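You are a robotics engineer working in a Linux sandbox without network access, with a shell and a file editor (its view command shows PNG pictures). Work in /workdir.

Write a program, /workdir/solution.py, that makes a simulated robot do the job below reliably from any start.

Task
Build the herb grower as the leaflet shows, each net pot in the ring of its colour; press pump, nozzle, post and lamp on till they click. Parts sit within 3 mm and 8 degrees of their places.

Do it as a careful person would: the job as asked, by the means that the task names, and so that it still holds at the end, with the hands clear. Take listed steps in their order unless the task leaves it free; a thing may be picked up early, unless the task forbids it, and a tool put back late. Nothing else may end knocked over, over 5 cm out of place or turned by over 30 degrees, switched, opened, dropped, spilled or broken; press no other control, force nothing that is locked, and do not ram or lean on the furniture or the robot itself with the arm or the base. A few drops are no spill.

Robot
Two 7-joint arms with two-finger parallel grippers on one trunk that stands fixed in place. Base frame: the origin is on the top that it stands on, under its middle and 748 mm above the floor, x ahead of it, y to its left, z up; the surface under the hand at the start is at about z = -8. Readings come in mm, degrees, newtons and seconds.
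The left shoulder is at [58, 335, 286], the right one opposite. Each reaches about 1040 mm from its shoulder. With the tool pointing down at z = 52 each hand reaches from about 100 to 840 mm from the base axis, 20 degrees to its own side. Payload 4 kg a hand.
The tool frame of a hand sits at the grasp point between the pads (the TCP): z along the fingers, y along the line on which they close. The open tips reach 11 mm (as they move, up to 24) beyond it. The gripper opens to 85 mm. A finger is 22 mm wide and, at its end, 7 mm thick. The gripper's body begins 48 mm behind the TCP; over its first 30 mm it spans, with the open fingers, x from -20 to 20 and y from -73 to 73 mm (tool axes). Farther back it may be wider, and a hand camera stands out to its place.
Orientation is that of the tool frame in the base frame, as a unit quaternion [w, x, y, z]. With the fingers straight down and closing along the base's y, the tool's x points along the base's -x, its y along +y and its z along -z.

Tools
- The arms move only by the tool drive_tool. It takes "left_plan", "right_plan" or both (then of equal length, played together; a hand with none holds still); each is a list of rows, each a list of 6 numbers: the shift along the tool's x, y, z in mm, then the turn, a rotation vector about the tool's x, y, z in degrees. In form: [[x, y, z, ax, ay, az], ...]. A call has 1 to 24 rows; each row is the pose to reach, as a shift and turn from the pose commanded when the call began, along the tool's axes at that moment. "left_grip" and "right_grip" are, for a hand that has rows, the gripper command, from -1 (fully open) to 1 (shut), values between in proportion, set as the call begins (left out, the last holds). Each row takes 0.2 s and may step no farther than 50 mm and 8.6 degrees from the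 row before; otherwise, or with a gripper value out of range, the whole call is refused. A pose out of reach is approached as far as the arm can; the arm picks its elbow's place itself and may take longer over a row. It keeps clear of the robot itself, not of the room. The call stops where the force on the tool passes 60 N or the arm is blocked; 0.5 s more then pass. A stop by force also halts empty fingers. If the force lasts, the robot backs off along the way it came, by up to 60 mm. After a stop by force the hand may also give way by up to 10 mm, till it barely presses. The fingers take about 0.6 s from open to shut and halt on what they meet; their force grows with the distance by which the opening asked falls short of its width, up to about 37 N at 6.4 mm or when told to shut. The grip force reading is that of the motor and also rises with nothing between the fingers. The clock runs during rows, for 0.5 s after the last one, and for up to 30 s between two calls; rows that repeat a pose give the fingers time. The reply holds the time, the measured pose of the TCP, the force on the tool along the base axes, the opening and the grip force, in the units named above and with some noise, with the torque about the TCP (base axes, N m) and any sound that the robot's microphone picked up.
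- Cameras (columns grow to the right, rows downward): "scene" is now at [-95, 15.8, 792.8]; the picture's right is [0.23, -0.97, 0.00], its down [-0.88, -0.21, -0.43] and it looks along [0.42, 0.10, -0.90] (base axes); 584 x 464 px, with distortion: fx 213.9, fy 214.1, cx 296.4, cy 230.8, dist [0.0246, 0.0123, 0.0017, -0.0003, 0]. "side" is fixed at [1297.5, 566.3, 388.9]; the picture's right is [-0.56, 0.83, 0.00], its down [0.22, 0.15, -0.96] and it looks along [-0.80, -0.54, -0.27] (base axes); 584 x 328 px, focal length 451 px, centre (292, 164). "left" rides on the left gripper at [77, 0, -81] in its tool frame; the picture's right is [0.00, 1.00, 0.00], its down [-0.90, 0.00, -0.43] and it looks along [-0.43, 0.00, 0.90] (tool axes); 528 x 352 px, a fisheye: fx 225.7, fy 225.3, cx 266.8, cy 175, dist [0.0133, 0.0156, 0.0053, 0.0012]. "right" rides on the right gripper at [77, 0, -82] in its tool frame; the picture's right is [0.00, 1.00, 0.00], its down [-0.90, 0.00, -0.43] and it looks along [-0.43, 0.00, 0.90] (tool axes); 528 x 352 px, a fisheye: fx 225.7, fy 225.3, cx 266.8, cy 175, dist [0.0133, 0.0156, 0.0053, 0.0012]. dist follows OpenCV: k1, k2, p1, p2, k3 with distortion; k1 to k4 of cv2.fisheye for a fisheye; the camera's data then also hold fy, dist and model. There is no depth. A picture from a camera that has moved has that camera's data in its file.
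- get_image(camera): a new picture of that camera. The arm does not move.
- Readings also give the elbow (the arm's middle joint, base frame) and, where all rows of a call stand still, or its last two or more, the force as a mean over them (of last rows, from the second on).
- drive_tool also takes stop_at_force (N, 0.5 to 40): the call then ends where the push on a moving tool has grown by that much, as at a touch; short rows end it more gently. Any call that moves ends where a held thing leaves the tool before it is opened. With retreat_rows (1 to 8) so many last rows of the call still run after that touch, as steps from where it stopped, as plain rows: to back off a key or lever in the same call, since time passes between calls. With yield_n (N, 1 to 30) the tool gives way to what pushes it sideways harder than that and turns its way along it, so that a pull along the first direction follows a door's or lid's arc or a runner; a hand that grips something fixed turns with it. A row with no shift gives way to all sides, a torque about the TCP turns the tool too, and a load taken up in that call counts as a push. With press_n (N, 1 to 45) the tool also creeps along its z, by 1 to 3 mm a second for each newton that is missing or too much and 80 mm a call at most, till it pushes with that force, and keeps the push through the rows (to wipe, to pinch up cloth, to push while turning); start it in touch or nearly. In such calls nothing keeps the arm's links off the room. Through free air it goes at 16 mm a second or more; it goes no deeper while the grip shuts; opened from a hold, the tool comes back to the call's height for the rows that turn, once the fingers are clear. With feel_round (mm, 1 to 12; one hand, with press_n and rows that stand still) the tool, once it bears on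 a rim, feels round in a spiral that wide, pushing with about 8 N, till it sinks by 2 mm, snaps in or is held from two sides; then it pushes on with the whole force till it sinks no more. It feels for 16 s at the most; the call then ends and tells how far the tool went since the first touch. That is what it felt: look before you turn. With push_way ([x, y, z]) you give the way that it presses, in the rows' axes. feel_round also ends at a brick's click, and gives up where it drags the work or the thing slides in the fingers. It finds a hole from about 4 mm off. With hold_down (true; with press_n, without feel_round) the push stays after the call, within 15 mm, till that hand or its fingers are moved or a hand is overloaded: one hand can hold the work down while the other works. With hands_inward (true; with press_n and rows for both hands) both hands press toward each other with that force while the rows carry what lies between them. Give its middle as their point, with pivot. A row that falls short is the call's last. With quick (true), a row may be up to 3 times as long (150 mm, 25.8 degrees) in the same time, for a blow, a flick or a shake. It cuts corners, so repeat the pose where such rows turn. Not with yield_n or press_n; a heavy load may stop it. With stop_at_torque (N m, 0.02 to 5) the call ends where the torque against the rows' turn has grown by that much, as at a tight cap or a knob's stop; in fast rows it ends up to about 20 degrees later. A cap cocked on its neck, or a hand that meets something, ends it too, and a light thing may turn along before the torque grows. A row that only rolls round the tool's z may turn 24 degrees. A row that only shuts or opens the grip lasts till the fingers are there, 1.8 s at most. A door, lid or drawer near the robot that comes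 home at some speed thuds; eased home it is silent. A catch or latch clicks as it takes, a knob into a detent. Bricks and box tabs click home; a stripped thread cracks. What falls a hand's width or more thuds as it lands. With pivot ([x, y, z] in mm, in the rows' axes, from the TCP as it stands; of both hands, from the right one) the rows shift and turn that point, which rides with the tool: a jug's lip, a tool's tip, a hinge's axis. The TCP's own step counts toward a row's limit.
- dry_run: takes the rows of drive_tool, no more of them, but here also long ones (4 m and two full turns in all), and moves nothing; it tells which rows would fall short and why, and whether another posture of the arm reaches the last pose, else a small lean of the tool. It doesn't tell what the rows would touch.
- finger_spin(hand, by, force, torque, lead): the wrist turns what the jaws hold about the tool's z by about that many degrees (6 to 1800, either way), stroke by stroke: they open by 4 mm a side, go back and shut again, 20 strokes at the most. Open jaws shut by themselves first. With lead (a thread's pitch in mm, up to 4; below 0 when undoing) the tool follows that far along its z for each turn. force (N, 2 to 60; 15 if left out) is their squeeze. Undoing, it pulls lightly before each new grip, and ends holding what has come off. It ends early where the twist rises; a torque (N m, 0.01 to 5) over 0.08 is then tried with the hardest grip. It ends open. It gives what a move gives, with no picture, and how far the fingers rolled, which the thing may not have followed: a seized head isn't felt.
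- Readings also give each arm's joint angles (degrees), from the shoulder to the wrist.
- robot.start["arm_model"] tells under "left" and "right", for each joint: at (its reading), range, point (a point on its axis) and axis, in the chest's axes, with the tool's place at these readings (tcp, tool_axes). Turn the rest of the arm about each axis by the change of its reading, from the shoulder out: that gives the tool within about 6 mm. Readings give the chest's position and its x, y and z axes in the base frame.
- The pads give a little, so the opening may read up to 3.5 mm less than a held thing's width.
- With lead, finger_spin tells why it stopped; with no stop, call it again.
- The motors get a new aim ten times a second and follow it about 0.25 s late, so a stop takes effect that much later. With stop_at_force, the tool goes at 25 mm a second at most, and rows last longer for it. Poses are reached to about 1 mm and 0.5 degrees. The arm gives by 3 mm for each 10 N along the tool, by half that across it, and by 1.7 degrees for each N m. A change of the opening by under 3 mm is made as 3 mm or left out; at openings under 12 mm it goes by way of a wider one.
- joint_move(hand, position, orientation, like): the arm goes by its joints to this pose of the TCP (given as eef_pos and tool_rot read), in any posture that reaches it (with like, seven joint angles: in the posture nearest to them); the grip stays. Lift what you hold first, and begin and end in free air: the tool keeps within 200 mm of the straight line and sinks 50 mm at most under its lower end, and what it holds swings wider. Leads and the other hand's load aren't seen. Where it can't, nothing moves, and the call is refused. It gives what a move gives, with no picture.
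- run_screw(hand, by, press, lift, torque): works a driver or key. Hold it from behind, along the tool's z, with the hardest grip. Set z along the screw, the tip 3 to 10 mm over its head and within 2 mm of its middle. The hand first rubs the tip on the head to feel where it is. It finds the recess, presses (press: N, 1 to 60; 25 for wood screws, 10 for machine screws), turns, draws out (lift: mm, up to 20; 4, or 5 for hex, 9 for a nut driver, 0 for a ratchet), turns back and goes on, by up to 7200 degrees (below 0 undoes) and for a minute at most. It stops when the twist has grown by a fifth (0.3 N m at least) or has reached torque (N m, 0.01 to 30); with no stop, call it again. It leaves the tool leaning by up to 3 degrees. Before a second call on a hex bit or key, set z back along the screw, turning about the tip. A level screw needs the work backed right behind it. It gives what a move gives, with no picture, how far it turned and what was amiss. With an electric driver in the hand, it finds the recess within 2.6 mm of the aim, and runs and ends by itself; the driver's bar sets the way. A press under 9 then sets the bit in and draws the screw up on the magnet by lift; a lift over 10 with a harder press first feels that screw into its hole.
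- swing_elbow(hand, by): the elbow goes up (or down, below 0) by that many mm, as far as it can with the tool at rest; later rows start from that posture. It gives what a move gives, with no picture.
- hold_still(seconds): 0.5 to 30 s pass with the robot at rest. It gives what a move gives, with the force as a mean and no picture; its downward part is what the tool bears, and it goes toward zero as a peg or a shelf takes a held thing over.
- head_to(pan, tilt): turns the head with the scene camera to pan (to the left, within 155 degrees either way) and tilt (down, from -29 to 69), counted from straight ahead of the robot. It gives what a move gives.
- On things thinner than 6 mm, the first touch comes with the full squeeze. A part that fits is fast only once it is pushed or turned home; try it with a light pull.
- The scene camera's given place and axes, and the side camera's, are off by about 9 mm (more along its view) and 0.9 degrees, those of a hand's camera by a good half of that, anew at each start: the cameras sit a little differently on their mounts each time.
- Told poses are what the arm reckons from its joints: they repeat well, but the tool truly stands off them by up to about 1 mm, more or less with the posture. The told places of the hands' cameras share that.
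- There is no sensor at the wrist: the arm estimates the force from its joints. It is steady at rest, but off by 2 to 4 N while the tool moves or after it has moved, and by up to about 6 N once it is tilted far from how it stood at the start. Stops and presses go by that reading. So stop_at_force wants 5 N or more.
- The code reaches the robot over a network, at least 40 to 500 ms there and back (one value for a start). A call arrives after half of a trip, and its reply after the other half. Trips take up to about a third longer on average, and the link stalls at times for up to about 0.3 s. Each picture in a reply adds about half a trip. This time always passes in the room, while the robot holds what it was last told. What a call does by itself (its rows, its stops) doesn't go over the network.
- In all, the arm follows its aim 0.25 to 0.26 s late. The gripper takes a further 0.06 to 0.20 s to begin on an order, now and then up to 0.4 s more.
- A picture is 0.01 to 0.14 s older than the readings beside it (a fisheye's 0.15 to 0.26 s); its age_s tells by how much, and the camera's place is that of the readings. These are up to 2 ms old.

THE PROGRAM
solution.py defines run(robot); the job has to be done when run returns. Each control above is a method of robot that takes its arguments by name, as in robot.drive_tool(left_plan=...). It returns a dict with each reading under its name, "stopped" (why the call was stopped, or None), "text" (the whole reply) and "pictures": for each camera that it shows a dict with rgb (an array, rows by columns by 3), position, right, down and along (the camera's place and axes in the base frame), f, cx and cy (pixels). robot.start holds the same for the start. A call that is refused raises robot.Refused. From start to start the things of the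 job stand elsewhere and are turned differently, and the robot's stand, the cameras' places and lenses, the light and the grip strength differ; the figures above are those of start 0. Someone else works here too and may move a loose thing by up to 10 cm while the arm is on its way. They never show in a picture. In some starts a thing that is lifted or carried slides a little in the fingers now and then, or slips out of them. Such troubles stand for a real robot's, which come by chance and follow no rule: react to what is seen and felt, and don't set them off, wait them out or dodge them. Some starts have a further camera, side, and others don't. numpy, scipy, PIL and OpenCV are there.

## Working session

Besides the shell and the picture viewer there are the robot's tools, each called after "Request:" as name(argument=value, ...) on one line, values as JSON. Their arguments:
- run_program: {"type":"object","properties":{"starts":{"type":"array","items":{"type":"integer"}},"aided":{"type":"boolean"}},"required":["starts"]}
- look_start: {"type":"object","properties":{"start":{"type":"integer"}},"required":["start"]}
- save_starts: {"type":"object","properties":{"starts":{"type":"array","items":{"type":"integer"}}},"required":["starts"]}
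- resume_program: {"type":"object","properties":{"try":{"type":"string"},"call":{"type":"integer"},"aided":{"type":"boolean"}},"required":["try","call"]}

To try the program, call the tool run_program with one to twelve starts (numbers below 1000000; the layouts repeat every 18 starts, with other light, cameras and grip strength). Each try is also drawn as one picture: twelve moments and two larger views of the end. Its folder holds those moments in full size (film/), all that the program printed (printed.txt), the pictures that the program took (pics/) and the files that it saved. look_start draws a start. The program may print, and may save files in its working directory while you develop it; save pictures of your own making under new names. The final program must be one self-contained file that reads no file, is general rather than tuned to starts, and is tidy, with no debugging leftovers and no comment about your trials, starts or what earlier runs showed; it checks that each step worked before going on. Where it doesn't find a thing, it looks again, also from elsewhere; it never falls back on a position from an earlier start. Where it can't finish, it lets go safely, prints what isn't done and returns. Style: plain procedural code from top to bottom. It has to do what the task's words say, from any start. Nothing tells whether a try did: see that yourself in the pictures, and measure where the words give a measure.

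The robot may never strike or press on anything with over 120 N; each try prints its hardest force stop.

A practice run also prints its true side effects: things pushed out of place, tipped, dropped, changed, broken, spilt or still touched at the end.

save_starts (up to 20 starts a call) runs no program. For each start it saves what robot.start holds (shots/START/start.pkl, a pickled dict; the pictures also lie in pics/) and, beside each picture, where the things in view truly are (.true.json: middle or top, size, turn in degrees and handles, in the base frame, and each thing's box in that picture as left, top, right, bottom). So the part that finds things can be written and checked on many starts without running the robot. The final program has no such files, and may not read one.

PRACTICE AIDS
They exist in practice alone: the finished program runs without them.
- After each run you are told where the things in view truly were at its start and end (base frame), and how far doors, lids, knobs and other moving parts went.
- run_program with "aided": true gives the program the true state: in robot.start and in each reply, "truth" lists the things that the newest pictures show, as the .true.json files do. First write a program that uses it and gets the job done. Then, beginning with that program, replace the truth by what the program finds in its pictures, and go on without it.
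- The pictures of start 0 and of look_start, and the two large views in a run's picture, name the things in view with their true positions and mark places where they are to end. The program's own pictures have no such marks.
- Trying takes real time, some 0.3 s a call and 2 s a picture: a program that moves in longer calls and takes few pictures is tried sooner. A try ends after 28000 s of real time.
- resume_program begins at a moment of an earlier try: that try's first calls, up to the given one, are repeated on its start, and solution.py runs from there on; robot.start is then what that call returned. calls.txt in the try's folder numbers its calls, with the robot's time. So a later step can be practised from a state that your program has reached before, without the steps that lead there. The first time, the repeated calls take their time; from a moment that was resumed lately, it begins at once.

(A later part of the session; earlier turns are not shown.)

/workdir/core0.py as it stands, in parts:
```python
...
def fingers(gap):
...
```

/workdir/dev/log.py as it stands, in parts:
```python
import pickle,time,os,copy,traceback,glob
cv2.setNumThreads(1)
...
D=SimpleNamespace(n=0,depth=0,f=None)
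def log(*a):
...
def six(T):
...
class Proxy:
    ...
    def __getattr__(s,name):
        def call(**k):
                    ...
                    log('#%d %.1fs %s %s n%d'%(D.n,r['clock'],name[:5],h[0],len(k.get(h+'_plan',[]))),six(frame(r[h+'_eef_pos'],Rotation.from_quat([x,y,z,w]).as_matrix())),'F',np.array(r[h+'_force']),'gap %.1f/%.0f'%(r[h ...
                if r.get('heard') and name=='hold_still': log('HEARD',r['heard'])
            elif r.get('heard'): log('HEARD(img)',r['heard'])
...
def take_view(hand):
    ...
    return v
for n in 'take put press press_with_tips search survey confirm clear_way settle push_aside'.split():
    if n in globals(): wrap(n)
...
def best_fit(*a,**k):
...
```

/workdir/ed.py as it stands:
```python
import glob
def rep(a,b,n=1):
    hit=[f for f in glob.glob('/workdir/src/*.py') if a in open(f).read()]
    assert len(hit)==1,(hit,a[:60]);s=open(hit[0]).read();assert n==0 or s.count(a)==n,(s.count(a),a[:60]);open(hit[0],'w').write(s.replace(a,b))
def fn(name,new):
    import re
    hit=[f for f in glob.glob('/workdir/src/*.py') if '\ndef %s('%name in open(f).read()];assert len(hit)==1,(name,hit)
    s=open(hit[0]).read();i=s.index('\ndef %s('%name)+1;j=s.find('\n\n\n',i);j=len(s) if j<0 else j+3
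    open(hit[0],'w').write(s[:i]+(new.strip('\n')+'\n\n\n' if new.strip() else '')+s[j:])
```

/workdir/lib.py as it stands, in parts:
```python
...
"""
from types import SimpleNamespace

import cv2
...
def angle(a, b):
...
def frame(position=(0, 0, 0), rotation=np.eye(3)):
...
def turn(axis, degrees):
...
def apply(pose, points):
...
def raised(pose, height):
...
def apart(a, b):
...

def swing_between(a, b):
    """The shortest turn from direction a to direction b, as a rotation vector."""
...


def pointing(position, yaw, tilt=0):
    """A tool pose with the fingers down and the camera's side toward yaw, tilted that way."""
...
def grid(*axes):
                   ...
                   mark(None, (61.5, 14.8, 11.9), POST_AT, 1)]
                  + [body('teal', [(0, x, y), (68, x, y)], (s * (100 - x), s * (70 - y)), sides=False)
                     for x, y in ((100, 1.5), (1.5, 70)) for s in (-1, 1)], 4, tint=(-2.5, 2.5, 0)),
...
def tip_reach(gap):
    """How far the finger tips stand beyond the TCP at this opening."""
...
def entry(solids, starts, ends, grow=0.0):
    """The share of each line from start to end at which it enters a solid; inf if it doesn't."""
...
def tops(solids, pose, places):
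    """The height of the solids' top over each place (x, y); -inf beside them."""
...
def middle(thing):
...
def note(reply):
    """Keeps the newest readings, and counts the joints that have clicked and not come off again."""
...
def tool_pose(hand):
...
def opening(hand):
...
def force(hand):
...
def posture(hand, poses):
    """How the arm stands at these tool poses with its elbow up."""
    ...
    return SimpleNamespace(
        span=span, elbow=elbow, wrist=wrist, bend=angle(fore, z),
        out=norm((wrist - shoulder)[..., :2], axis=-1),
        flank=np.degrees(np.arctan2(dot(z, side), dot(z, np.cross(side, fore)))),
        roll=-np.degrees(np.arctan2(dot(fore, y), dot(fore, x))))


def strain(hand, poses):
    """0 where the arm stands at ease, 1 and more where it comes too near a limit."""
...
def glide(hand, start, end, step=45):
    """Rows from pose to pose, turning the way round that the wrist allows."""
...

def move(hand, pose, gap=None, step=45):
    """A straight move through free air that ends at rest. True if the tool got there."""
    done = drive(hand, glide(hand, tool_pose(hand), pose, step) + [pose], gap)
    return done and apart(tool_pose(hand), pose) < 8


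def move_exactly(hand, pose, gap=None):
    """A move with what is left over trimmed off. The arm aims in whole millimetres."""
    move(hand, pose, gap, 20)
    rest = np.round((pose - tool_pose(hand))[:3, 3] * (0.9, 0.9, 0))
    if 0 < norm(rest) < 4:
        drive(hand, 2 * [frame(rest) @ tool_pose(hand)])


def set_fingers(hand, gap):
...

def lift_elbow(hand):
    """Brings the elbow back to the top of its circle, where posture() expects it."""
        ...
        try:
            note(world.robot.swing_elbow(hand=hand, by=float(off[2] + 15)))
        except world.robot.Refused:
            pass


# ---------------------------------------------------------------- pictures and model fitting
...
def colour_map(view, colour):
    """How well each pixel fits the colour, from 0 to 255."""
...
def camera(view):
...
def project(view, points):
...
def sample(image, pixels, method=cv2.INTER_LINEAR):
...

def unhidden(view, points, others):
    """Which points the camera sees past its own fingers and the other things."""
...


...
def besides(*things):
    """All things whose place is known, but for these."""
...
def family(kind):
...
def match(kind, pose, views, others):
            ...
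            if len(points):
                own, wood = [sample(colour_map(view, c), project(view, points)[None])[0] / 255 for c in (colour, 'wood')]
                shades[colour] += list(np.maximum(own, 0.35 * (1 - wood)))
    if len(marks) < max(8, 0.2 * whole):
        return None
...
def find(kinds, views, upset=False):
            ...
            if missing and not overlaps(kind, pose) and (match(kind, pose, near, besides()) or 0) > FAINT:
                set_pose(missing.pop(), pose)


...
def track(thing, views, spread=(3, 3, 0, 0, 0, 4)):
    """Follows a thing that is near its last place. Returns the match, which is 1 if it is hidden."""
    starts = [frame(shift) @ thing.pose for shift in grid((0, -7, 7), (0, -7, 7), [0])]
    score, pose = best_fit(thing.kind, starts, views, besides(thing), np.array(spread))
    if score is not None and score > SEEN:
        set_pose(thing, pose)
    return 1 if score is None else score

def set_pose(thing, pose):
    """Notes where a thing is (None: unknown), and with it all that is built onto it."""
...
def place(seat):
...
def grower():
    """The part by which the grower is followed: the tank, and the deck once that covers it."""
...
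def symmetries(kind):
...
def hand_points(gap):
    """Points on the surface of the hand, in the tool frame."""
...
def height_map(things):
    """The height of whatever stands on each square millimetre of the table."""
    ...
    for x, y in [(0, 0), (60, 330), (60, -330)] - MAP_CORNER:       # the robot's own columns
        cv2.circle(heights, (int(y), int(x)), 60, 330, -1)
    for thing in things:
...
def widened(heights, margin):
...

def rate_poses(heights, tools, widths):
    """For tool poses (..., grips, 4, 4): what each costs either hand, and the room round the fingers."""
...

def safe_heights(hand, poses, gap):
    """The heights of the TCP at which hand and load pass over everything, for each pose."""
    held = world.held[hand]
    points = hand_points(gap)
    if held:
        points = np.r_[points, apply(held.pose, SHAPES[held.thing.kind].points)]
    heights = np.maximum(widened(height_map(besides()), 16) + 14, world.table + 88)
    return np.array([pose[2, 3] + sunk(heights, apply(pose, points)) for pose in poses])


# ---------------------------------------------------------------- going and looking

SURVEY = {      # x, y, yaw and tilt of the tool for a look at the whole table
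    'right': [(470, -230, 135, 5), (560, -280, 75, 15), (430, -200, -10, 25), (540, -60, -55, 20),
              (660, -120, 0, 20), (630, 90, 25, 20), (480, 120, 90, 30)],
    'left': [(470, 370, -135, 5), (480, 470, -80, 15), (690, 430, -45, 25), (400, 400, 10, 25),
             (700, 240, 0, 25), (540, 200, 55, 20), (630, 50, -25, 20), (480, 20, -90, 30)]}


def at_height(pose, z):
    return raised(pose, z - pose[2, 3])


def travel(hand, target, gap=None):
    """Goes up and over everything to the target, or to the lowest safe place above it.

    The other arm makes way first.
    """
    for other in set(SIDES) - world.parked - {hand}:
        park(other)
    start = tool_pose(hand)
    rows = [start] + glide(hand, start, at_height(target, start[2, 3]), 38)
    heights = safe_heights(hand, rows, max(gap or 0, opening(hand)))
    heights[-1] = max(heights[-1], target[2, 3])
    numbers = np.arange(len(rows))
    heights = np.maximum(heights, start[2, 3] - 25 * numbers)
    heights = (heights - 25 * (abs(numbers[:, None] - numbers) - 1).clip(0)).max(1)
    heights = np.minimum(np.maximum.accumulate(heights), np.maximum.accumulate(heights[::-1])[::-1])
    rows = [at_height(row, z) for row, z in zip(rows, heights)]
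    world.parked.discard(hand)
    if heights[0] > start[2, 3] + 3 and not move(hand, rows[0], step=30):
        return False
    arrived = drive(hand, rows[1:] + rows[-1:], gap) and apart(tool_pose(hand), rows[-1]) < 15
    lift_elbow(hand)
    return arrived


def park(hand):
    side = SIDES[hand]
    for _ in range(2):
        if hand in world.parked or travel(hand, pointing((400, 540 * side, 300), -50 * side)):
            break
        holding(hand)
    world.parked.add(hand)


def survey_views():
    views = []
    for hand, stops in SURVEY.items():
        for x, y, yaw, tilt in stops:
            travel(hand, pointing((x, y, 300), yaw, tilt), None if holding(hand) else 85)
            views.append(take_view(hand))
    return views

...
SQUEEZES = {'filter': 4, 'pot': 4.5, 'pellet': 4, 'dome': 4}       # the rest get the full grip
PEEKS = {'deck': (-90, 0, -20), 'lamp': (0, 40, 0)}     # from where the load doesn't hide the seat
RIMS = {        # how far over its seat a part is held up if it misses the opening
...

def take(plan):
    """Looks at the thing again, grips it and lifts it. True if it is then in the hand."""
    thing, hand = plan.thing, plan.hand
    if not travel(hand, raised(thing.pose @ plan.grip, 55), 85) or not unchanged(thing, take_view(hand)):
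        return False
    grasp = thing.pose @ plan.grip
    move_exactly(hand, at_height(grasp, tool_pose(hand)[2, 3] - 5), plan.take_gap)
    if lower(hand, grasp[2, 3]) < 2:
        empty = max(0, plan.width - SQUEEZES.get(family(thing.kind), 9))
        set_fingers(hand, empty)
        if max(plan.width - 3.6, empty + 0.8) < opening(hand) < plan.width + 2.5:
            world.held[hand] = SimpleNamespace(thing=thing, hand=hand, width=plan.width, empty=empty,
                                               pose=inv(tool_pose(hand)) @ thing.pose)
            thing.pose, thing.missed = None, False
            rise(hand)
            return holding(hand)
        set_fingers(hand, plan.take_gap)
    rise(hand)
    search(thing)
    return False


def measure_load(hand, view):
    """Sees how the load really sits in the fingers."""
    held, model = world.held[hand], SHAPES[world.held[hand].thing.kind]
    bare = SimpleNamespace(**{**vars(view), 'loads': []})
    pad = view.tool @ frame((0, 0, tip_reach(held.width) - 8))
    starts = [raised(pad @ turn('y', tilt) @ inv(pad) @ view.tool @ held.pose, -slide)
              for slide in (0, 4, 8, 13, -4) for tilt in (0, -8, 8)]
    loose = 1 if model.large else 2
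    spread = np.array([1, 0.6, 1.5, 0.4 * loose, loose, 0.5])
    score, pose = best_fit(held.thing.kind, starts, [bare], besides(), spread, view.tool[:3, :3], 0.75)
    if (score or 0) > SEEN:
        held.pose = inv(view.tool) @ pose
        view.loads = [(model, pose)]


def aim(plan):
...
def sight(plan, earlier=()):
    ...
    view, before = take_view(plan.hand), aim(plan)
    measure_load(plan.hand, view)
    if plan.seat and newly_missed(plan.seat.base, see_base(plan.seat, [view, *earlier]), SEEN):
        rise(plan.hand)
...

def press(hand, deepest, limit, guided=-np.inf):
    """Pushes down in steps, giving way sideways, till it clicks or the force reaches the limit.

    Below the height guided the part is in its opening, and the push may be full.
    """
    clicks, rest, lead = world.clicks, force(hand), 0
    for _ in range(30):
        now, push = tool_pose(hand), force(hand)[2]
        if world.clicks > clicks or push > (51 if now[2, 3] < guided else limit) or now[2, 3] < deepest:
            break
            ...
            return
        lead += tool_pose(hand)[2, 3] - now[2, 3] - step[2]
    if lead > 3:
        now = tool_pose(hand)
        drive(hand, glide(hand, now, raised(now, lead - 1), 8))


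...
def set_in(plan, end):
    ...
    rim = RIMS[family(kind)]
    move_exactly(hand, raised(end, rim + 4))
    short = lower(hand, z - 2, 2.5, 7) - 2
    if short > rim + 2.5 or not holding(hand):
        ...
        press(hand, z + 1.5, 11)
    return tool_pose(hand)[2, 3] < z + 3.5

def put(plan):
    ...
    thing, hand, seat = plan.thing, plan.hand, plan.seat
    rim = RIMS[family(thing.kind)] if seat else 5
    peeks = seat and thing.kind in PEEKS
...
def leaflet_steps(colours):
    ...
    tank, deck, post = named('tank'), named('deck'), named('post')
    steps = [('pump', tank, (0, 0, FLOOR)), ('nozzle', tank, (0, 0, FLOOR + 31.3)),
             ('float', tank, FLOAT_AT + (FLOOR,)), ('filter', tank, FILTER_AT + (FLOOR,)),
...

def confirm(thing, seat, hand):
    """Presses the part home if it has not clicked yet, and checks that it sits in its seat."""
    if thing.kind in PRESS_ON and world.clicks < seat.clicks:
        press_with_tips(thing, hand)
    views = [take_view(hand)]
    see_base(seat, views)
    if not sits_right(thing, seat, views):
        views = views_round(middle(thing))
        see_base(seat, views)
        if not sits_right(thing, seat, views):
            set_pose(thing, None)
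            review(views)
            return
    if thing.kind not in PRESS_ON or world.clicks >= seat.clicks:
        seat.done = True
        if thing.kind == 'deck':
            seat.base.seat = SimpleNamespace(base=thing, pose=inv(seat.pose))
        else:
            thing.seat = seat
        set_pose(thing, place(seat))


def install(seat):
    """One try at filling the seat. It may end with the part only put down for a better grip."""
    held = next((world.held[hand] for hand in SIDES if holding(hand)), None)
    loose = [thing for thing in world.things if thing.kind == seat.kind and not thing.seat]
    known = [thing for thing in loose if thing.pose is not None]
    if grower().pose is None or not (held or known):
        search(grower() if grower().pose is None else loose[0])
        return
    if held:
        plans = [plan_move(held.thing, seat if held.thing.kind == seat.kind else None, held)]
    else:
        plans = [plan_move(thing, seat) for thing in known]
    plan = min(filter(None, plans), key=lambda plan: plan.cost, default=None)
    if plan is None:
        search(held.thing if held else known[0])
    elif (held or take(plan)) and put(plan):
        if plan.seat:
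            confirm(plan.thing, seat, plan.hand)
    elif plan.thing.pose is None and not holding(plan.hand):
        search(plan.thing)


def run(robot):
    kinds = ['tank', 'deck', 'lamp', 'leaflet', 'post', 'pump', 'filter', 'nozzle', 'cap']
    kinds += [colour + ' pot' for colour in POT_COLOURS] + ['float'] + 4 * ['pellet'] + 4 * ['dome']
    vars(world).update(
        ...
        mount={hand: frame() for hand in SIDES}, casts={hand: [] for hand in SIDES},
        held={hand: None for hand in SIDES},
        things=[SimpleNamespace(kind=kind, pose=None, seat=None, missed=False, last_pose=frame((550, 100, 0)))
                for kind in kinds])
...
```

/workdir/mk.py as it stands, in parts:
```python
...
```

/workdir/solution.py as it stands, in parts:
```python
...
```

View /workdir/v/a.png

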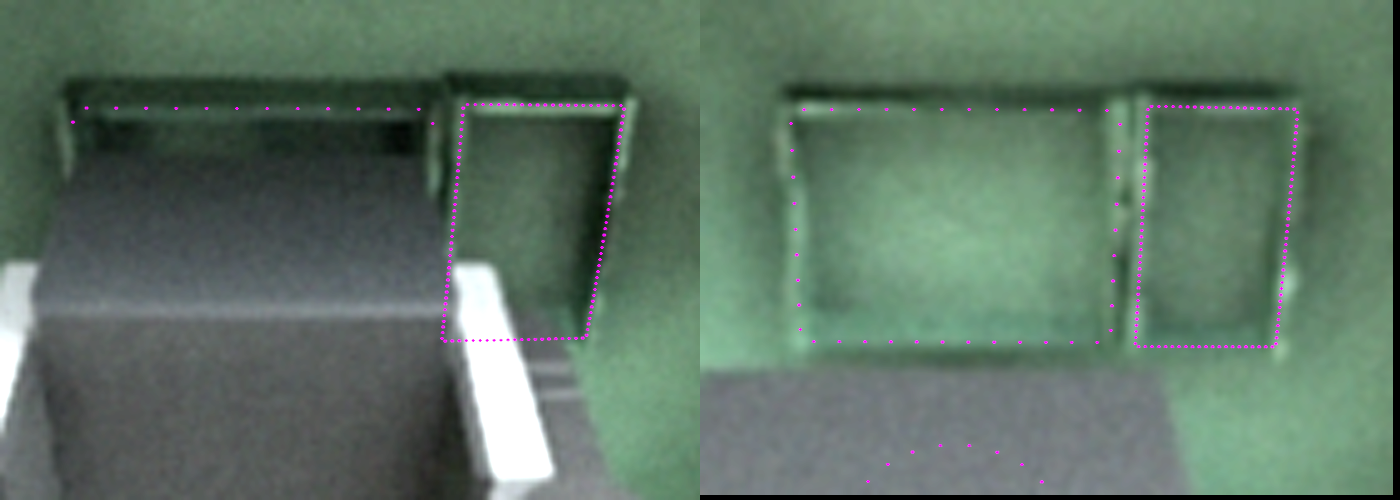

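```bash
cd /workdir && cp -r src old/src14 && python - <<'E'
from ed import *
rep("[(0, x, y), (68, x, y)]","[(0, x, y), (67.4, x, y)]")
rep("FLOOR + 31.3","FLOOR + 32.3")
# ---- pump outlet
fn('cover','''def outlet_turned(pose, views, others):
    """The pump looks alike from four sides. Turns its pose to the side on which the outlet shows."""
    hub, box = frame((0, 0, 15.3)), SHAPES['pump'].solids[:1]
    twins = [pose @ hub @ turn('x', quarter) @ inv(hub) for quarter in range(0, 360, 90)]
    votes = [2, 0, 0, 0]
    for number, twin in enumerate(twins):
        tip = apply(twin, grid((-2, 2), (-2, 2), (35, 38, 41)))
        for view in views:
            eye = camera(view)[:3, 3]
            beside = np.isinf(entry(box, apply(inv(twin), eye), apply(inv(twin), 2 * tip - eye), 1.5))
            shown = beside & unhidden(view, tip, others) & (tip[:, 2] > world.table)
            votes[number] += shown @ (shade(view, tip, 'dark') - shade(view, tip, 'wood') - 0.2)
    return twins[np.argmax(votes)]''')
rep('''def unhidden(view, points, others):''','''def shade(view, points, colour):
    return sample(colour_map(view, colour), project(view, points)[None])[0] / 255


def unhidden(view, points, others):''')
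rep('''                own, wood = [sample(colour_map(view, c), project(view, points)[None])[0] / 255 for c in (colour, 'wood')]
                shades[colour] += list(np.maximum(own, 0.35 * (1 - wood)))
''','''                shades[colour] += list(np.maximum(shade(view, points, colour), 0.35 - 0.35 * shade(view, points, 'wood')))
''')
rep('''                set_pose(missing.pop(), pose)
''','''                set_pose(missing.pop(), outlet_turned(pose, near, besides()) if kind == 'pump' else pose)
''')
rep('''    starts = [frame(shift) @ thing.pose for shift in grid((0, -7, 7), (0, -7, 7), [0])]
    score, pose = best_fit(thing.kind, starts, views, besides(thing), np.array(spread))
    if score is not None and score > SEEN:
        set_pose(thing, pose)
''','''    starts = [frame(shift) @ thing.pose for shift in grid((0, -7, 7), (0, -7, 7), [0])]
    score, pose = best_fit(thing.kind, starts, views, besides(thing), np.array(spread))
    if score is not None and score > SEEN:
        set_pose(thing, outlet_turned(pose, views, besides(thing)) if thing.kind == 'pump' else pose)
''')
# ---- posture
rep('''        out=norm((wrist - shoulder)[..., :2], axis=-1),
''','''        out=norm((wrist - shoulder)[..., :2], axis=-1),
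        heading=np.degrees(np.arctan2(way[..., 1], way[..., 0])),
''')
rep("span=span, elbow=elbow, wrist=wrist, bend","span=span, shoulder=shoulder, elbow=elbow, wrist=wrist, bend")
rep('''def lift_elbow(hand):''','''def twisted(hand):
    """Whether shoulder or wrist is turned the other way round from what posture() expects."""
    joints = world.reply[hand + '_joint angles']
    heading = posture(hand, tool_pose(hand)).heading
    return abs(joints[0] + SIDES[hand] * heading) > 85 or abs(joints[4]) > 150 or joints[5] < 0


def lift_elbow(hand):''')
rep('''def move(hand, pose, gap=None, step=45):
    """A straight move through free air that ends at rest. True if the tool got there."""
    done = drive(hand, glide(hand, tool_pose(hand), pose, step) + [pose], gap)
    return done and apart(tool_pose(hand), pose) < 8
''','''def move(hand, pose, gap=None, step=45):
    """A straight move through free air that ends at rest. True if the tool got there."""
    return drive(hand, glide(hand, tool_pose(hand), pose, step) + [pose], gap) and alike(tool_pose(hand), pose, 8)
''')
rep('''    move(hand, pose, gap, 20)
    rest = np.round((pose - tool_pose(hand))[:3, 3] * (0.9, 0.9, 0))
    if 0 < norm(rest) < 4:
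        drive(hand, 2 * [frame(rest) @ tool_pose(hand)])
''','''    move(hand, pose, gap, 20)
    rest = np.round((pose - tool_pose(hand))[:3, 3] * (0.9, 0.9, 0))
    if 0 < norm(rest) < 8:
        drive(hand, 2 * [frame(rest) @ tool_pose(hand)])
    return alike(tool_pose(hand), pose, 5)
''')
rep('''def swing_between(a, b):''','''def alike(a, b, within):
    """Whether poses agree within so many mm, with a degree counted as 1.5 mm."""
    return norm((a - b)[..., :3, :] * (60, 60, 60, 1), axis=(-2, -1)) < within


def swing_between(a, b):''')
fn('travel','''def travel(hand, target, gap=None):
    """Goes up and over everything to the target, or to the lowest safe place above it.

    The other arm makes way first.
    """
    for other in set(SIDES) - world.parked - {hand}:
        park(other)
    if twisted(hand):
        untwist(hand)
    start = tool_pose(hand)
    rows = [start] + glide(hand, start, at_height(target, start[2, 3]), 38)
    heights = safe_heights(hand, rows, max(gap or 0, opening(hand)))
    heights[-1] = max(heights[-1], target[2, 3])
    numbers = np.arange(len(rows))
    heights = np.maximum(heights, start[2, 3] - 25 * numbers)
    heights = (heights - 25 * (abs(numbers[:, None] - numbers) - 1).clip(0)).max(1)
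    heights = np.minimum(np.maximum.accumulate(heights), np.maximum.accumulate(heights[::-1])[::-1])
    rows = [at_height(row, z) for row, z in zip(rows, heights)]
    world.parked.discard(hand)
    if heights[0] > start[2, 3] + 3 and not move(hand, rows[0], step=30):
        return False
    arrived = drive(hand, rows[1:] + rows[-1:], gap) and alike(tool_pose(hand), rows[-1], 9)
    if not arrived and not dropped(hand):
        world.failures[hand].append(target)
    lift_elbow(hand)
    return arrived


def parking(hand):
    return pointing((400, 540 * SIDES[hand], 330), -50 * SIDES[hand])


def untwist(hand):
    """Takes the arm by its joints to a plain posture over its parking place."""
    height = 400 if world.held[hand] else 340
    move(hand, at_height(tool_pose(hand), height))
    goal = at_height(parking(hand), height)
    orientation = np.roll(Rotation.from_matrix(goal[:3, :3]).as_quat(), 1)
    with suppress(world.robot.Refused):
        note(world.robot.joint_move(hand=hand, position=goal[:3, 3].tolist(), orientation=orientation.tolist(),
                                    like=[-32, 15, 0, 90, 0, 75, 82]))''')
fn('park','''def park(hand):
    for _ in range(2):
        if hand in world.parked or travel(hand, parking(hand)):
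            break
        holding(hand)
    world.parked.add(hand)''')
rep('''        try:
            note(world.robot.swing_elbow(hand=hand, by=float(off[2] + 15)))
        except world.robot.Refused:
            pass
''','''        with suppress(world.robot.Refused):
            note(world.robot.swing_elbow(hand=hand, by=float(off[2] + 15)))
''')
rep("from types import SimpleNamespace\n","from contextlib import suppress\nfrom types import SimpleNamespace\n")
fn('holding','''def dropped(hand):
    return bool(world.held[hand]) and opening(hand) < world.held[hand].empty + 0.8


def holding(hand):
    """Whether the hand still has its load. One that has slipped out is left to come to rest."""
    held = world.held[hand]
    if held:
        held.thing.last_pose = tool_pose(hand) @ held.pose
    if dropped(hand):
        world.held[hand] = None
        note(world.robot.hold_still(seconds=3))
    return bool(world.held[hand])''')
# ---- planning
rep("cv2.circle(heights, (int(y), int(x)), 60, 330, -1)","cv2.circle(heights, (int(y), int(x)), 60, 200, -1)")
fn('rate_poses','''def arm_sunk(heights, hand, tools):
    """How far the arm's links would dip into the height map at these tool poses."""
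    arm = posture(hand, tools)
    links = np.r_[np.linspace(arm.wrist, arm.elbow, 6), np.linspace(arm.elbow, arm.shoulder, 9)[:-2]]
    return sunk(widened(heights, 55), np.moveaxis(links, 0, -2) - 72 * UP)


def rate_poses(heights, tools, widths):
    """For tool poses (..., grips, 4, 4): what each costs either hand, and the room round the fingers."""
    lean, slant = angle(tools[..., :3, 2], -UP), abs(tools[..., 2, 1])
    costs = []
    for hand in SIDES:
        effort = np.maximum(strain(hand, tools), strain(hand, raised(tools, 100)))
        free = (lean < 98) & (slant < 0.42) & (effort < 1) & (arm_sunk(heights, hand, tools) < 0)
        flat = np.diag([1, 1, 0.15, 1])
        failed = sum(alike(flat @ tools, flat @ pose, 28) for pose in world.failures[hand])
        costs.append(np.where(free, 3 * effort ** 2 + lean / 40 + 10 * slant + 4 * failed, np.inf))
    room, crowding = np.zeros(lean.shape), np.full(lean.shape, np.inf)
    clear = np.isfinite(costs).any(0)
    clouds = {width: hand_points(width + 5) for width in set(widths)}
    for margin, cost in ROOMS.items():
        wide = widened(heights, margin)
        for index in zip(*np.nonzero(clear)):
            clear[index] = sunk(wide, apply(tools[index], clouds[widths[index[-1]]])) < -1
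        room[clear], crowding[clear] = margin, cost
    return np.array(costs) + crowding, room''')
fn('safe_heights','''def safe_heights(hand, poses, gap):
    """The heights of the TCP at which arm, hand and load pass over everything, for each pose."""
    held, heights = world.held[hand], height_map(besides())
    points = hand_points(gap)
    if held:
        points = np.r_[points, apply(held.pose, SHAPES[held.thing.kind].points)]
    ceiling = np.maximum(widened(heights, 16) + 14, world.table + 88)
    poses = np.array([raised(pose, sunk(ceiling, apply(pose, points))) for pose in poses])
    for _ in range(3):
        poses[:, 2, 3] += arm_sunk(heights, hand, poses).clip(0, 50)
    return poses[:, 2, 3]


def plan_drag(thing):
    """How to pull a thing that no grip can reach into the open, with the finger tips on its top.

    Returns the hand, the tool's pose at the touch and the shift, or None.
    """
    model, heights = SHAPES[thing.kind], height_map(besides(thing))
    points = apply(thing.pose, model.points)
    places = middle(thing)[:2] + grid(*2 * [np.linspace(-0.3, 0.3, 5) * model.radius])
    spots = np.c_[places, tops(model.solids, thing.pose, places)]
    spot = spots[(spots[:, 2] - 0.15 * norm(places - middle(thing)[:2], axis=1)).argmax()]
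    tools = np.array([raised(pointing(spot, yaw, tilt) @ frame((0, 0, -tip_reach(0))), 4 * abs(tilt) / 30)
                      for yaw, tilt in grid(range(0, 360, 15), (0, -15, 15, -30, 30))])
    shifts = [turn('z', yaw)[:3, 0] * 25 for yaw in range(0, 360, 20)]
    costs, _ = rate_poses(heights, np.array([tools] + [frame(shift) @ tools for shift in shifts]), [-5] * len(tools))
    room = ndimage.distance_transform_edt(heights < points[:, 2].min() + 5).clip(0, 20)
    crowding = [sum(sunk(-room, (points + part * shift)[:, None] * (1, 1, 0)).mean() for part in (0.3, 0.6, 1))
                for shift in shifts]
    costs = costs[:, :1] + costs[:, 1:] + 3 * np.array(crowding)[:, None]
    hand, shift, tool = np.unravel_index(costs.argmin(), costs.shape)
    return (list(SIDES)[hand], tools[tool], shifts[shift]) if np.isfinite(costs.min()) else None''')
# ---- skills
fn('take','''def take(plan):
    """Looks at the thing again, grips it and lifts it. True if it is then in the hand."""
    thing, hand = plan.thing, plan.hand
    if not travel(hand, raised(thing.pose @ plan.grip, 55), 85) or not unchanged(thing, take_view(hand)):
        return False
    grasp = thing.pose @ plan.grip
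    there = move_exactly(hand, at_height(grasp, tool_pose(hand)[2, 3] - 5), plan.take_gap)
    there = there and lower(hand, grasp[2, 3]) < 2
    if there and track(thing, [take_view(hand)]) > FAINT and alike(grasp, thing.pose @ plan.grip, 12):
        empty = max(0, plan.width - SQUEEZES.get(family(thing.kind), 9))
        set_fingers(hand, empty)
        if max(plan.width - 3.6, empty + 0.8) < opening(hand) < plan.width + 2.5:
            world.held[hand] = SimpleNamespace(thing=thing, hand=hand, width=plan.width, empty=empty, misses=0,
                                               pose=inv(tool_pose(hand)) @ thing.pose)
            thing.pose, thing.missed = None, False
            rise(hand)
            return holding(hand)
        set_fingers(hand, plan.take_gap)
    world.failures[hand].append(grasp)
    rise(hand)
    search(thing)
    return False


def drag(thing, hand, touch, shift):
    """Sets the shut finger tips lightly on the thing and draws it along."""
    world.failures[hand].append(touch)
    if travel(hand, raised(touch, 40), 0) and move_exactly(hand, raised(touch, 15)):
        if lower(hand, touch[2, 3] - 8, 2.5, 6) < 8:
            press(hand, touch[2, 3] - 10, 5, keep=True)
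            move(hand, frame(shift) @ tool_pose(hand), step=4)
            drive(hand, 2 * [raised(tool_pose(hand), 15)])
    rise(hand)
    search(thing)''')
rep('''def press(hand, deepest, limit, guided=-np.inf):
    """Pushes down in steps, giving way sideways, till it clicks or the force reaches the limit.

    Below the height guided the part is in its opening, and the push may be full.
    """
    clicks, rest, lead = world.clicks, force(hand), 0
''','''def press(hand, deepest, limit, guided=-np.inf, keep=False):
    """Pushes down in steps, giving way sideways, till it clicks or the force reaches the limit.

    Below the height guided the part is in its opening, and the push may be as hard as the
    grip can pass on. The push is taken back at the end, unless it is to be kept.
    """
    clicks, rest, lead = world.clicks, force(hand), np.zeros(3)
''')
rep("push > (51 if now[2, 3] < guided else limit)","push > (30 if now[2, 3] < guided else limit)")
rep('''        lead += tool_pose(hand)[2, 3] - now[2, 3] - step[2]
    if lead > 3:
        now = tool_pose(hand)
        drive(hand, glide(hand, now, raised(now, lead - 1), 8))
''','''        lead += (tool_pose(hand) - now)[:3, 3] - step
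    if lead[2] > 3 and not keep:
        now = tool_pose(hand)
        drive(hand, glide(hand, now, frame(lead - UP) @ now, 8))
''')
rep('''    """Sees how the load really sits in the fingers."""''','''    """Sees how the load really sits in the fingers. False if it doesn't show as it should."""''')
rep("spread = np.array([1, 0.6, 1.5, 0.4 * loose, loose, 0.5])","spread = np.array([1.5, 0.6, 1.2, 0.4 * loose, loose, 0.5])")
rep('''        view.loads = [(model, pose)]
''','''        view.loads = [(model, pose)]
    return score is None or score > FAINT
''')
rep('''    measure_load(plan.hand, view)
    if plan.seat and newly''','''    if not measure_load(plan.hand, view) and plan.seat:
        return None
    if plan.seat and newly''')
rep('''    move_exactly(hand, raised(end, rim + 4))
    short = lower''','''    if not move_exactly(hand, raised(end, rim + 4)):
        return False
    short = lower''')
rep("return tool_pose(hand)[2, 3] < z + 3.5","return tool_pose(hand)[2, 3] < z + 4.2")
rep("'deck': (-90, 0, -20)","'deck': (-40, 0, -50)")
rep('''    rim = RIMS[family(thing.kind)] if seat else 5''','''    rim = RIMS[family(thing.kind)] if seat else 12''')
# ---- job
fn('confirm','''def confirm(thing, seat, hand):
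    """Checks a part that has been set in: by its click, after a press if need be, or by a look."""
    if thing.kind in PRESS_ON and world.clicks < seat.clicks:
        press_with_tips(thing, hand)
    views = [take_view(hand)]
    see_base(seat, views)
    if not (world.clicks >= seat.clicks if thing.kind in PRESS_ON else sits_right(thing, seat, views)):
        views = views_round(middle(thing))
        see_base(seat, views)
        if thing.kind in PRESS_ON or not sits_right(thing, seat, views):
            set_pose(thing, None)
            review(views)
            return
    tick_off(thing, seat)


def tick_off(thing, seat):
    seat.done = True
    if thing.kind == 'deck':
        seat.base.seat = SimpleNamespace(base=thing, pose=inv(seat.pose))
    else:
        thing.seat = seat
    set_pose(thing, place(seat))''')
fn('install','''def install(seat):
    """One try at filling the seat. It may end with the part only put down for a better grip."""
    held = next((world.held[hand] for hand in SIDES if holding(hand)), None)
    loose = [thing for thing in world.things if thing.kind == seat.kind and not thing.seat]
    known = [thing for thing in loose if thing.pose is not None]
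    if grower().pose is None or not (held or known):
        return search(grower() if grower().pose is None else loose[0])
    for thing in known:
        if world.clicks >= seat.clicks and alike(thing.pose @ symmetries(thing.kind), place(seat), 9).any():
            if apart(thing.pose, place(seat)) < 3:
                return tick_off(thing, seat)
    if held:
        held.misses += 1
        plans = [plan_move(held.thing, seat if held.thing.kind == seat.kind and held.misses < 3 else None, held)]
    else:
        plans = [plan_move(thing, seat) for thing in known]
    plan = min(filter(None, plans), key=lambda plan: plan.cost, default=None)
    if plan is None:
        way = None if held else plan_drag(known[0])
        return drag(known[0], *way) if way else search(held.thing if held else known[0])
    if (held or take(plan)) and put(plan):
        if plan.seat:
            confirm(plan.thing, seat, plan.hand)
    elif plan.thing.pose is None and not holding(plan.hand):
        search(plan.thing)''')
rep('''        held={hand: None for hand in SIDES},
''','''        held={hand: None for hand in SIDES}, failures={hand: [] for hand in SIDES},
''')
s=open('dev/log.py').read()
s=s.replace("'take put press press_with_tips search survey confirm clear_way settle push_aside'","'take put press press_with_tips search survey confirm drag untwist'")
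s=s.replace("""                if r.get('heard') and name=='hold_still'""","""                    if len(k.get(h+'_plan',[0]*9))>8: print(D.n,h,r[h+'_joint angles'],file=open('joints.txt','a'))
                m=re.search(r'hardest press of base.*|.* out of reach.*',r['text'])
                if m and m[0]!=getattr(D,'last',None): D.last=m[0];log('STOP note',m[0][:150])
                if r.get('heard') and name=='hold_still'""").replace("import pickle,","import re,pickle,")
open('dev/log.py','w').write(s)
open('dev/drops.py','w').write('''import random
exec(open('/workdir/dev/drops.cfg').read())
D.plan=None;D.dropped={}
_take=take
def take(plan):
    k=family(plan.thing.kind);n=D.dropped.get(id(plan.thing),0)
    D.plan=random.randint(3,20) if n<MAXD and random.random()<PDROP.get(k,0) else None
    return _take(plan)
_drive=drive
def drive(hand,poses,gap=None,**o):
    h=world.held[hand]
    if not h or D.plan is None: return _drive(hand,poses,gap,**o)
    if o: D.plan=None;return _drive(hand,poses,gap,**o)
    if D.plan>=len(poses): D.plan-=len(poses);return _drive(hand,poses,gap,**o)
    k=D.plan;D.plan=None;D.dropped[id(h.thing)]=D.dropped.get(id(h.thing),0)+1
    if k: _drive(hand,poses[:k],gap)
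    log('STOP SYNTHETIC DROP',h.thing.kind,six(tool_pose(hand)@h.pose))
    _drive(hand,(poses[k:k+2]+poses[k:k+2][-1:])[:2],min(85,h.width+25))
    _drive(hand,[tool_pose(hand)],h.empty)
    return False
_install2=install
def install(seat):
    if seat.tries>GIVE_UP and not any(world.held.values()):
        log('STOP GAVE UP',seat.kind)
        if seat.kind in('pump','nozzle','float','filter','deck','post'): raise SystemExit
        for s in world.steps:
            if norm(s.pose[:2,3]-seat.pose[:2,3])<1 and s.base is seat.base: s.done=True
        return
    _install2(seat)
''')
open('dev/drops.cfg','w').write("PDROP=dict(pump=.4,nozzle=.6,float=.6,filter=.6,deck=.5,pot=.3,pellet=.3,dome=.3,cap=.7,post=.4,lamp=.7);MAXD=1;GIVE_UP=8\n")
E
python mk.py all log drops && python -c "import solution"
```

```text
(no output)
```

```bash
cd /workdir && sed -i 's/place(seat), 9).any/place(seat), 12).any/' src/h_main.py && python mk.py all log drops
```

```text
(no output)
```

Request:
run_program(starts=[8,12,7,4,9,10])

```text
start 8: the program ran to its end; ended at 2988 s after 1325 calls; force stops 0; side effects: none; picture: runs/016_start8/film.png
truly, at the start (base frame, mm): herb grower tank middle [496.0, 27.0, 32.0], turned 103.0 degrees; filter block middle [620.0, 302.0, 14.0], turned 20.0 degrees; level float middle [411.0, 283.0, 38.0], turned -164.0 degrees; planting deck middle [227.0, 376.0, 11.0], turned -96.0 degrees; green net pot middle [576.0, 461.0, 20.0], turned 5.0 degrees; peat pellet middle [643.0, 55.0, 23.0], turned 171.0 degrees; seedling dome middle [568.0, 276.0, 13.0], turned 102.0 degrees; yellow net pot middle [604.0, 374.0, 20.0], turned 16.0 degrees; peat pellet middle [517.0, 276.0, 23.0], turned -168.0 degrees; seedling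 dome middle [526.0, 186.0, 13.0], turned -168.0 degrees; purple net pot middle [616.0, -142.0, 20.0], turned 23.0 degrees; peat pellet middle [663.0, -76.0, 23.0], turned 20.0 degrees; seedling dome middle [532.0, -140.0, 13.0], turned 102.0 degrees; red net pot middle [604.0, 219.0, 20.0], turned -11.0 degrees; peat pellet middle [694.0, -157.0, 23.0], turned 107.0 degrees; seedling dome middle [454.0, 170.0, 13.0], turned -168.0 degrees
truly, at the end (base frame, mm): herb grower tank middle [495.0, 26.0, 32.0], turned 102.0 degrees; filter block middle [517.0, -8.0, 18.0], turned -77.0 degrees; level float middle [465.0, 19.0, 42.0], turned 160.0 degrees; planting deck middle [509.0, 29.0, 72.0], turned 102.0 degrees; green net pot middle [549.0, -25.0, 61.0], turned -87.0 degrees; peat pellet middle [496.0, 0.0, 82.0], turned -107.0 degrees; seedling dome middle [568.0, 276.0, 13.0], turned 102.0 degrees; yellow net pot middle [524.0, 93.0, 61.0], turned -77.0 degrees; peat pellet middle [512.0, -384.0, 23.0], turned -104.0 degrees; seedling dome middle [499.0, 191.0, 13.0], turned 158.0 degrees; purple net pot middle [481.0, -38.0, 81.0], turned 101.0 degrees; peat pellet middle [362.0, -225.0, 9.0], turned 27.0 degrees; seedling dome middle [541.0, -141.0, 13.0], turned 104.0 degrees; red net pot middle [463.0, 80.0, 61.0], turned 87.0 degrees; peat pellet middle [601.0, -176.0, 9.0], turned -176.0 degrees; seedling dome middle [454.0, 170.0, 13.0], turned -168.0 degrees

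start 12: the program ran to its end; ended at 990 s after 417 calls; force stops 0; side effects: none; picture: runs/016_start12/film.png
truly, at the start (base frame, mm): herb grower tank middle [461.0, -144.0, 26.0], turned 106.0 degrees; filter block middle [592.0, 186.0, 8.0], turned -161.0 degrees; level float middle [624.0, 3.0, 32.0], turned 9.0 degrees; planting deck middle [252.0, 188.0, 6.0], turned -85.0 degrees; green net pot middle [557.0, 309.0, 14.0], turned 49.0 degrees; peat pellet middle [589.0, -70.0, 18.0], turned -168.0 degrees; seedling dome middle [572.0, 126.0, 8.0], turned 101.0 degrees; yellow net pot middle [563.0, 238.0, 14.0], turned 21.0 degrees; peat pellet middle [521.0, 127.0, 18.0], turned -169.0 degrees; seedling dome middle [510.0, 15.0, 8.0], turned -173.0 degrees; purple net pot middle [625.0, -294.0, 14.0], turned 18.0 degrees; peat pellet middle [629.0, -104.0, 18.0], turned -177.0 degrees; seedling dome middle [529.0, -289.0, 8.0], turned 101.0 degrees; red net pot middle [598.0, 58.0, 14.0], turned -6.0 degrees; peat pellet middle [682.0, -290.0, 18.0], turned 97.0 degrees; seedling dome middle [440.0, 9.0, 8.0], turned 126.0 degrees
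truly, at the end (base frame, mm): herb grower tank middle [462.0, -144.0, 26.0], turned 106.0 degrees; filter block middle [486.0, -175.0, 12.0], turned 106.0 degrees; level float middle [433.0, -152.0, 36.0], turned -21.0 degrees; planting deck middle [364.0, 102.0, 16.0], turned -148.0 degrees; green net pot middle [557.0, 309.0, 14.0], turned 49.0 degrees; peat pellet middle [589.0, -70.0, 18.0], turned -168.0 degrees; seedling dome middle [572.0, 126.0, 8.0], turned 101.0 degrees; yellow net pot middle [563.0, 238.0, 14.0], turned 21.0 degrees; peat pellet middle [521.0, 127.0, 18.0], turned -169.0 degrees; seedling dome middle [510.0, 15.0, 8.0], turned -173.0 degrees; purple net pot middle [625.0, -294.0, 14.0], turned 18.0 degrees; peat pellet middle [629.0, -104.0, 18.0], turned -177.0 degrees; seedling dome middle [529.0, -289.0, 8.0], turned 101.0 degrees; red net pot middle [598.0, 58.0, 14.0], turned -6.0 degrees; peat pellet middle [682.0, -290.0, 18.0], turned 97.0 degrees; seedling dome middle [440.0, 9.0, 8.0], turned 126.0 degrees

start 7: the program ran to its end; ended at 1361 s after 709 calls; force stops 0; side effects: none; picture: runs/016_start7/film.png
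truly, at the start (base frame, mm): herb grower tank middle [462.0, 36.0, 30.0], turned 100.0 degrees; filter block middle [557.0, 361.0, 12.0], turned -155.0 degrees; level float middle [432.0, 296.0, 36.0], turned -168.0 degrees; planting deck middle [275.0, 387.0, 9.0], turned -91.0 degrees; green net pot middle [524.0, 487.0, 18.0], turned 6.0 degrees; peat pellet middle [587.0, 80.0, 21.0], turned -171.0 degrees; seedling dome middle [538.0, 282.0, 11.0], turned 94.0 degrees; yellow net pot middle [537.0, 422.0, 18.0], turned 12.0 degrees; peat pellet middle [471.0, 305.0, 21.0], turned -168.0 degrees; seedling dome middle [496.0, 197.0, 11.0], turned 177.0 degrees; purple net pot middle [584.0, -118.0, 18.0], turned 38.0 degrees; peat pellet middle [639.0, -90.0, 21.0], turned 13.0 degrees; seedling dome middle [491.0, -111.0, 11.0], turned 102.0 degrees; red net pot middle [583.0, 217.0, 18.0], turned 144.0 degrees; peat pellet middle [602.0, 31.0, 21.0], turned 112.0 degrees; seedling dome middle [417.0, 196.0, 11.0], turned -174.0 degrees
truly, at the end (base frame, mm): herb grower tank middle [464.0, 38.0, 30.0], turned 100.0 degrees; filter block middle [485.0, 4.0, 16.0], turned 100.0 degrees; level float middle [434.0, 33.0, 40.0], turned -124.0 degrees; planting deck middle [478.0, 41.0, 70.0], turned 100.0 degrees; green net pot middle [516.0, -14.0, 59.0], turned -60.0 degrees; peat pellet middle [434.0, 94.0, 66.0], turned 144.0 degrees; seedling dome middle [515.0, -14.0, 87.0], turned 72.0 degrees; yellow net pot middle [495.0, 104.0, 59.0], turned -81.0 degrees; peat pellet middle [454.0, -24.0, 66.0], turned 85.0 degrees; seedling dome middle [495.0, 104.0, 87.0], turned 19.0 degrees; purple net pot middle [454.0, -24.0, 59.0], turned -1.0 degrees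; peat pellet middle [495.0, 105.0, 66.0], turned -87.0 degrees; seedling dome middle [454.0, -24.0, 87.0], turned -85.0 degrees; red net pot middle [434.0, 94.0, 59.0], turned 175.0 degrees; peat pellet middle [516.0, -14.0, 66.0], turned 87.0 degrees; seedling dome middle [434.0, 95.0, 87.0], turned 155.0 degrees

start 4: the program ran to its end; ended at 607 s after 274 calls; force stops 0; side effects: herb grower rose on the floor; picture: runs/016_start4/film.png
truly, at the start (base frame, mm): herb grower tank middle [479.0, -15.0, 34.0], turned 87.0 degrees; filter block middle [689.0, 232.0, 16.0], turned -162.0 degrees; level float middle [538.0, 212.0, 40.0], turned 177.0 degrees; planting deck middle [428.0, 326.0, 13.0], turned 80.0 degrees; green net pot middle [692.0, 374.0, 22.0], turned -11.0 degrees; peat pellet middle [644.0, -173.0, 25.0], turned -40.0 degrees; seedling dome middle [628.0, 198.0, 15.0], turned 87.0 degrees; yellow net pot middle [678.0, 312.0, 22.0], turned -3.0 degrees; peat pellet middle [578.0, 210.0, 25.0], turned 177.0 degrees; seedling dome middle [564.0, 121.0, 15.0], turned 177.0 degrees; purple net pot middle [550.0, -189.0, 22.0], turned -3.0 degrees; peat pellet middle [651.0, -95.0, 25.0], turned -84.0 degrees; seedling dome middle [489.0, -196.0, 15.0], turned 87.0 degrees; red net pot middle [640.0, 137.0, 22.0], turned -7.0 degrees; peat pellet middle [599.0, -191.0, 25.0], turned 87.0 degrees; seedling dome middle [504.0, 124.0, 15.0], turned 177.0 degrees
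truly, at the end (base frame, mm): herb grower tank middle [479.0, -13.0, 34.0], turned 87.0 degrees; filter block middle [689.0, 232.0, 16.0], turned -162.0 degrees; level float middle [538.0, 212.0, 40.0], turned 177.0 degrees; planting deck middle [428.0, 326.0, 13.0], turned 80.0 degrees; green net pot middle [692.0, 374.0, 22.0], turned -11.0 degrees; peat pellet middle [644.0, -173.0, 25.0], turned -40.0 degrees; seedling dome middle [628.0, 198.0, 15.0], turned 87.0 degrees; yellow net pot middle [678.0, 312.0, 22.0], turned -3.0 degrees; peat pellet middle [578.0, 210.0, 25.0], turned 177.0 degrees; seedling dome middle [564.0, 121.0, 15.0], turned 177.0 degrees; purple net pot middle [555.0, -206.0, 22.0], turned 25.0 degrees; peat pellet middle [651.0, -95.0, 25.0], turned -84.0 degrees; seedling dome middle [437.0, -271.0, 15.0], turned 105.0 degrees; red net pot middle [640.0, 137.0, 22.0], turned -7.0 degrees; peat pellet middle [599.0, -191.0, 25.0], turned 87.0 degrees; seedling dome middle [504.0, 124.0, 15.0], turned 177.0 degrees

start 9: the program ran to its end; ended at 516 s after 178 calls; force stops 0; side effects: none; picture: runs/016_start9/film.png
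truly, at the start (base frame, mm): herb grower tank middle [481.0, 85.0, 28.0], turned 102.0 degrees; filter block middle [613.0, 399.0, 10.0], turned -169.0 degrees; level float middle [472.0, 335.0, 34.0], turned -170.0 degrees; planting deck middle [293.0, 426.0, 7.0], turned -61.0 degrees; green net pot middle [588.0, 538.0, 16.0], turned 4.0 degrees; peat pellet middle [623.0, 110.0, 19.0], turned -163.0 degrees; seedling dome middle [586.0, 335.0, 9.0], turned 95.0 degrees; yellow net pot middle [587.0, 464.0, 16.0], turned 4.0 degrees; peat pellet middle [512.0, 341.0, 19.0], turned -170.0 degrees; seedling dome middle [554.0, 241.0, 9.0], turned -167.0 degrees; purple net pot middle [644.0, 28.0, 16.0], turned -178.0 degrees; peat pellet middle [632.0, -96.0, 19.0], turned 72.0 degrees; seedling dome middle [513.0, -75.0, 9.0], turned 100.0 degrees; red net pot middle [615.0, 276.0, 16.0], turned -83.0 degrees; peat pellet middle [583.0, -88.0, 19.0], turned -171.0 degrees; seedling dome middle [444.0, 226.0, 9.0], turned -170.0 degrees
truly, at the end (base frame, mm): herb grower tank middle [481.0, 85.0, 28.0], turned 103.0 degrees; filter block middle [613.0, 399.0, 10.0], turned -169.0 degrees; level float middle [472.0, 335.0, 34.0], turned -170.0 degrees; planting deck middle [293.0, 426.0, 7.0], turned -61.0 degrees; green net pot middle [588.0, 538.0, 16.0], turned 4.0 degrees; peat pellet middle [623.0, 110.0, 19.0], turned -163.0 degrees; seedling dome middle [586.0, 335.0, 9.0], turned 95.0 degrees; yellow net pot middle [587.0, 464.0, 16.0], turned 4.0 degrees; peat pellet middle [512.0, 341.0, 19.0], turned -170.0 degrees; seedling dome middle [554.0, 241.0, 9.0], turned -167.0 degrees; purple net pot middle [644.0, 28.0, 16.0], turned -178.0 degrees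; peat pellet middle [632.0, -96.0, 19.0], turned 72.0 degrees; seedling dome middle [513.0, -75.0, 9.0], turned 100.0 degrees; red net pot middle [615.0, 276.0, 16.0], turned -83.0 degrees; peat pellet middle [583.0, -88.0, 19.0], turned -171.0 degrees; seedling dome middle [444.0, 226.0, 9.0], turned -170.0 degrees

start 10: the program ran to its end; ended at 459 s after 180 calls; force stops 0; side effects: none; picture: runs/016_start10/film.png
truly, at the start (base frame, mm): herb grower tank middle [468.0, 31.0, 26.0], turned 106.0 degrees; filter block middle [610.0, 359.0, 8.0], turned 180.0 degrees; level float middle [474.0, 291.0, 32.0], turned -170.0 degrees; planting deck middle [335.0, 381.0, 6.0], turned 90.0 degrees; green net pot middle [590.0, 479.0, 14.0], turned 15.0 degrees; peat pellet middle [643.0, -49.0, 18.0], turned 162.0 degrees; seedling dome middle [565.0, 297.0, 8.0], turned 100.0 degrees; yellow net pot middle [585.0, 412.0, 14.0], turned 10.0 degrees; peat pellet middle [514.0, 298.0, 18.0], turned -170.0 degrees; seedling dome middle [534.0, 194.0, 8.0], turned -168.0 degrees; purple net pot middle [599.0, -136.0, 14.0], turned 2.0 degrees; peat pellet middle [611.0, 17.0, 18.0], turned -84.0 degrees; seedling dome middle [516.0, -118.0, 8.0], turned 100.0 degrees; red net pot middle [615.0, 237.0, 14.0], turned 15.0 degrees; peat pellet middle [674.0, -127.0, 18.0], turned -146.0 degrees; seedling dome middle [459.0, 186.0, 8.0], turned -169.0 degrees
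truly, at the end (base frame, mm): herb grower tank middle [468.0, 31.0, 26.0], turned 106.0 degrees; filter block middle [610.0, 359.0, 8.0], turned 180.0 degrees; level float middle [474.0, 291.0, 32.0], turned -170.0 degrees; planting deck middle [335.0, 381.0, 6.0], turned 90.0 degrees; green net pot middle [590.0, 479.0, 14.0], turned 15.0 degrees; peat pellet middle [643.0, -49.0, 18.0], turned 162.0 degrees; seedling dome middle [565.0, 297.0, 8.0], turned 100.0 degrees; yellow net pot middle [585.0, 412.0, 14.0], turned 10.0 degrees; peat pellet middle [514.0, 298.0, 18.0], turned -170.0 degrees; seedling dome middle [534.0, 194.0, 8.0], turned -168.0 degrees; purple net pot middle [599.0, -136.0, 14.0], turned 2.0 degrees; peat pellet middle [611.0, 17.0, 18.0], turned -84.0 degrees; seedling dome middle [516.0, -118.0, 8.0], turned 100.0 degrees; red net pot middle [615.0, 237.0, 14.0], turned 15.0 degrees; peat pellet middle [674.0, -127.0, 18.0], turned -146.0 degrees; seedling dome middle [459.0, 186.0, 8.0], turned -169.0 degrees
```

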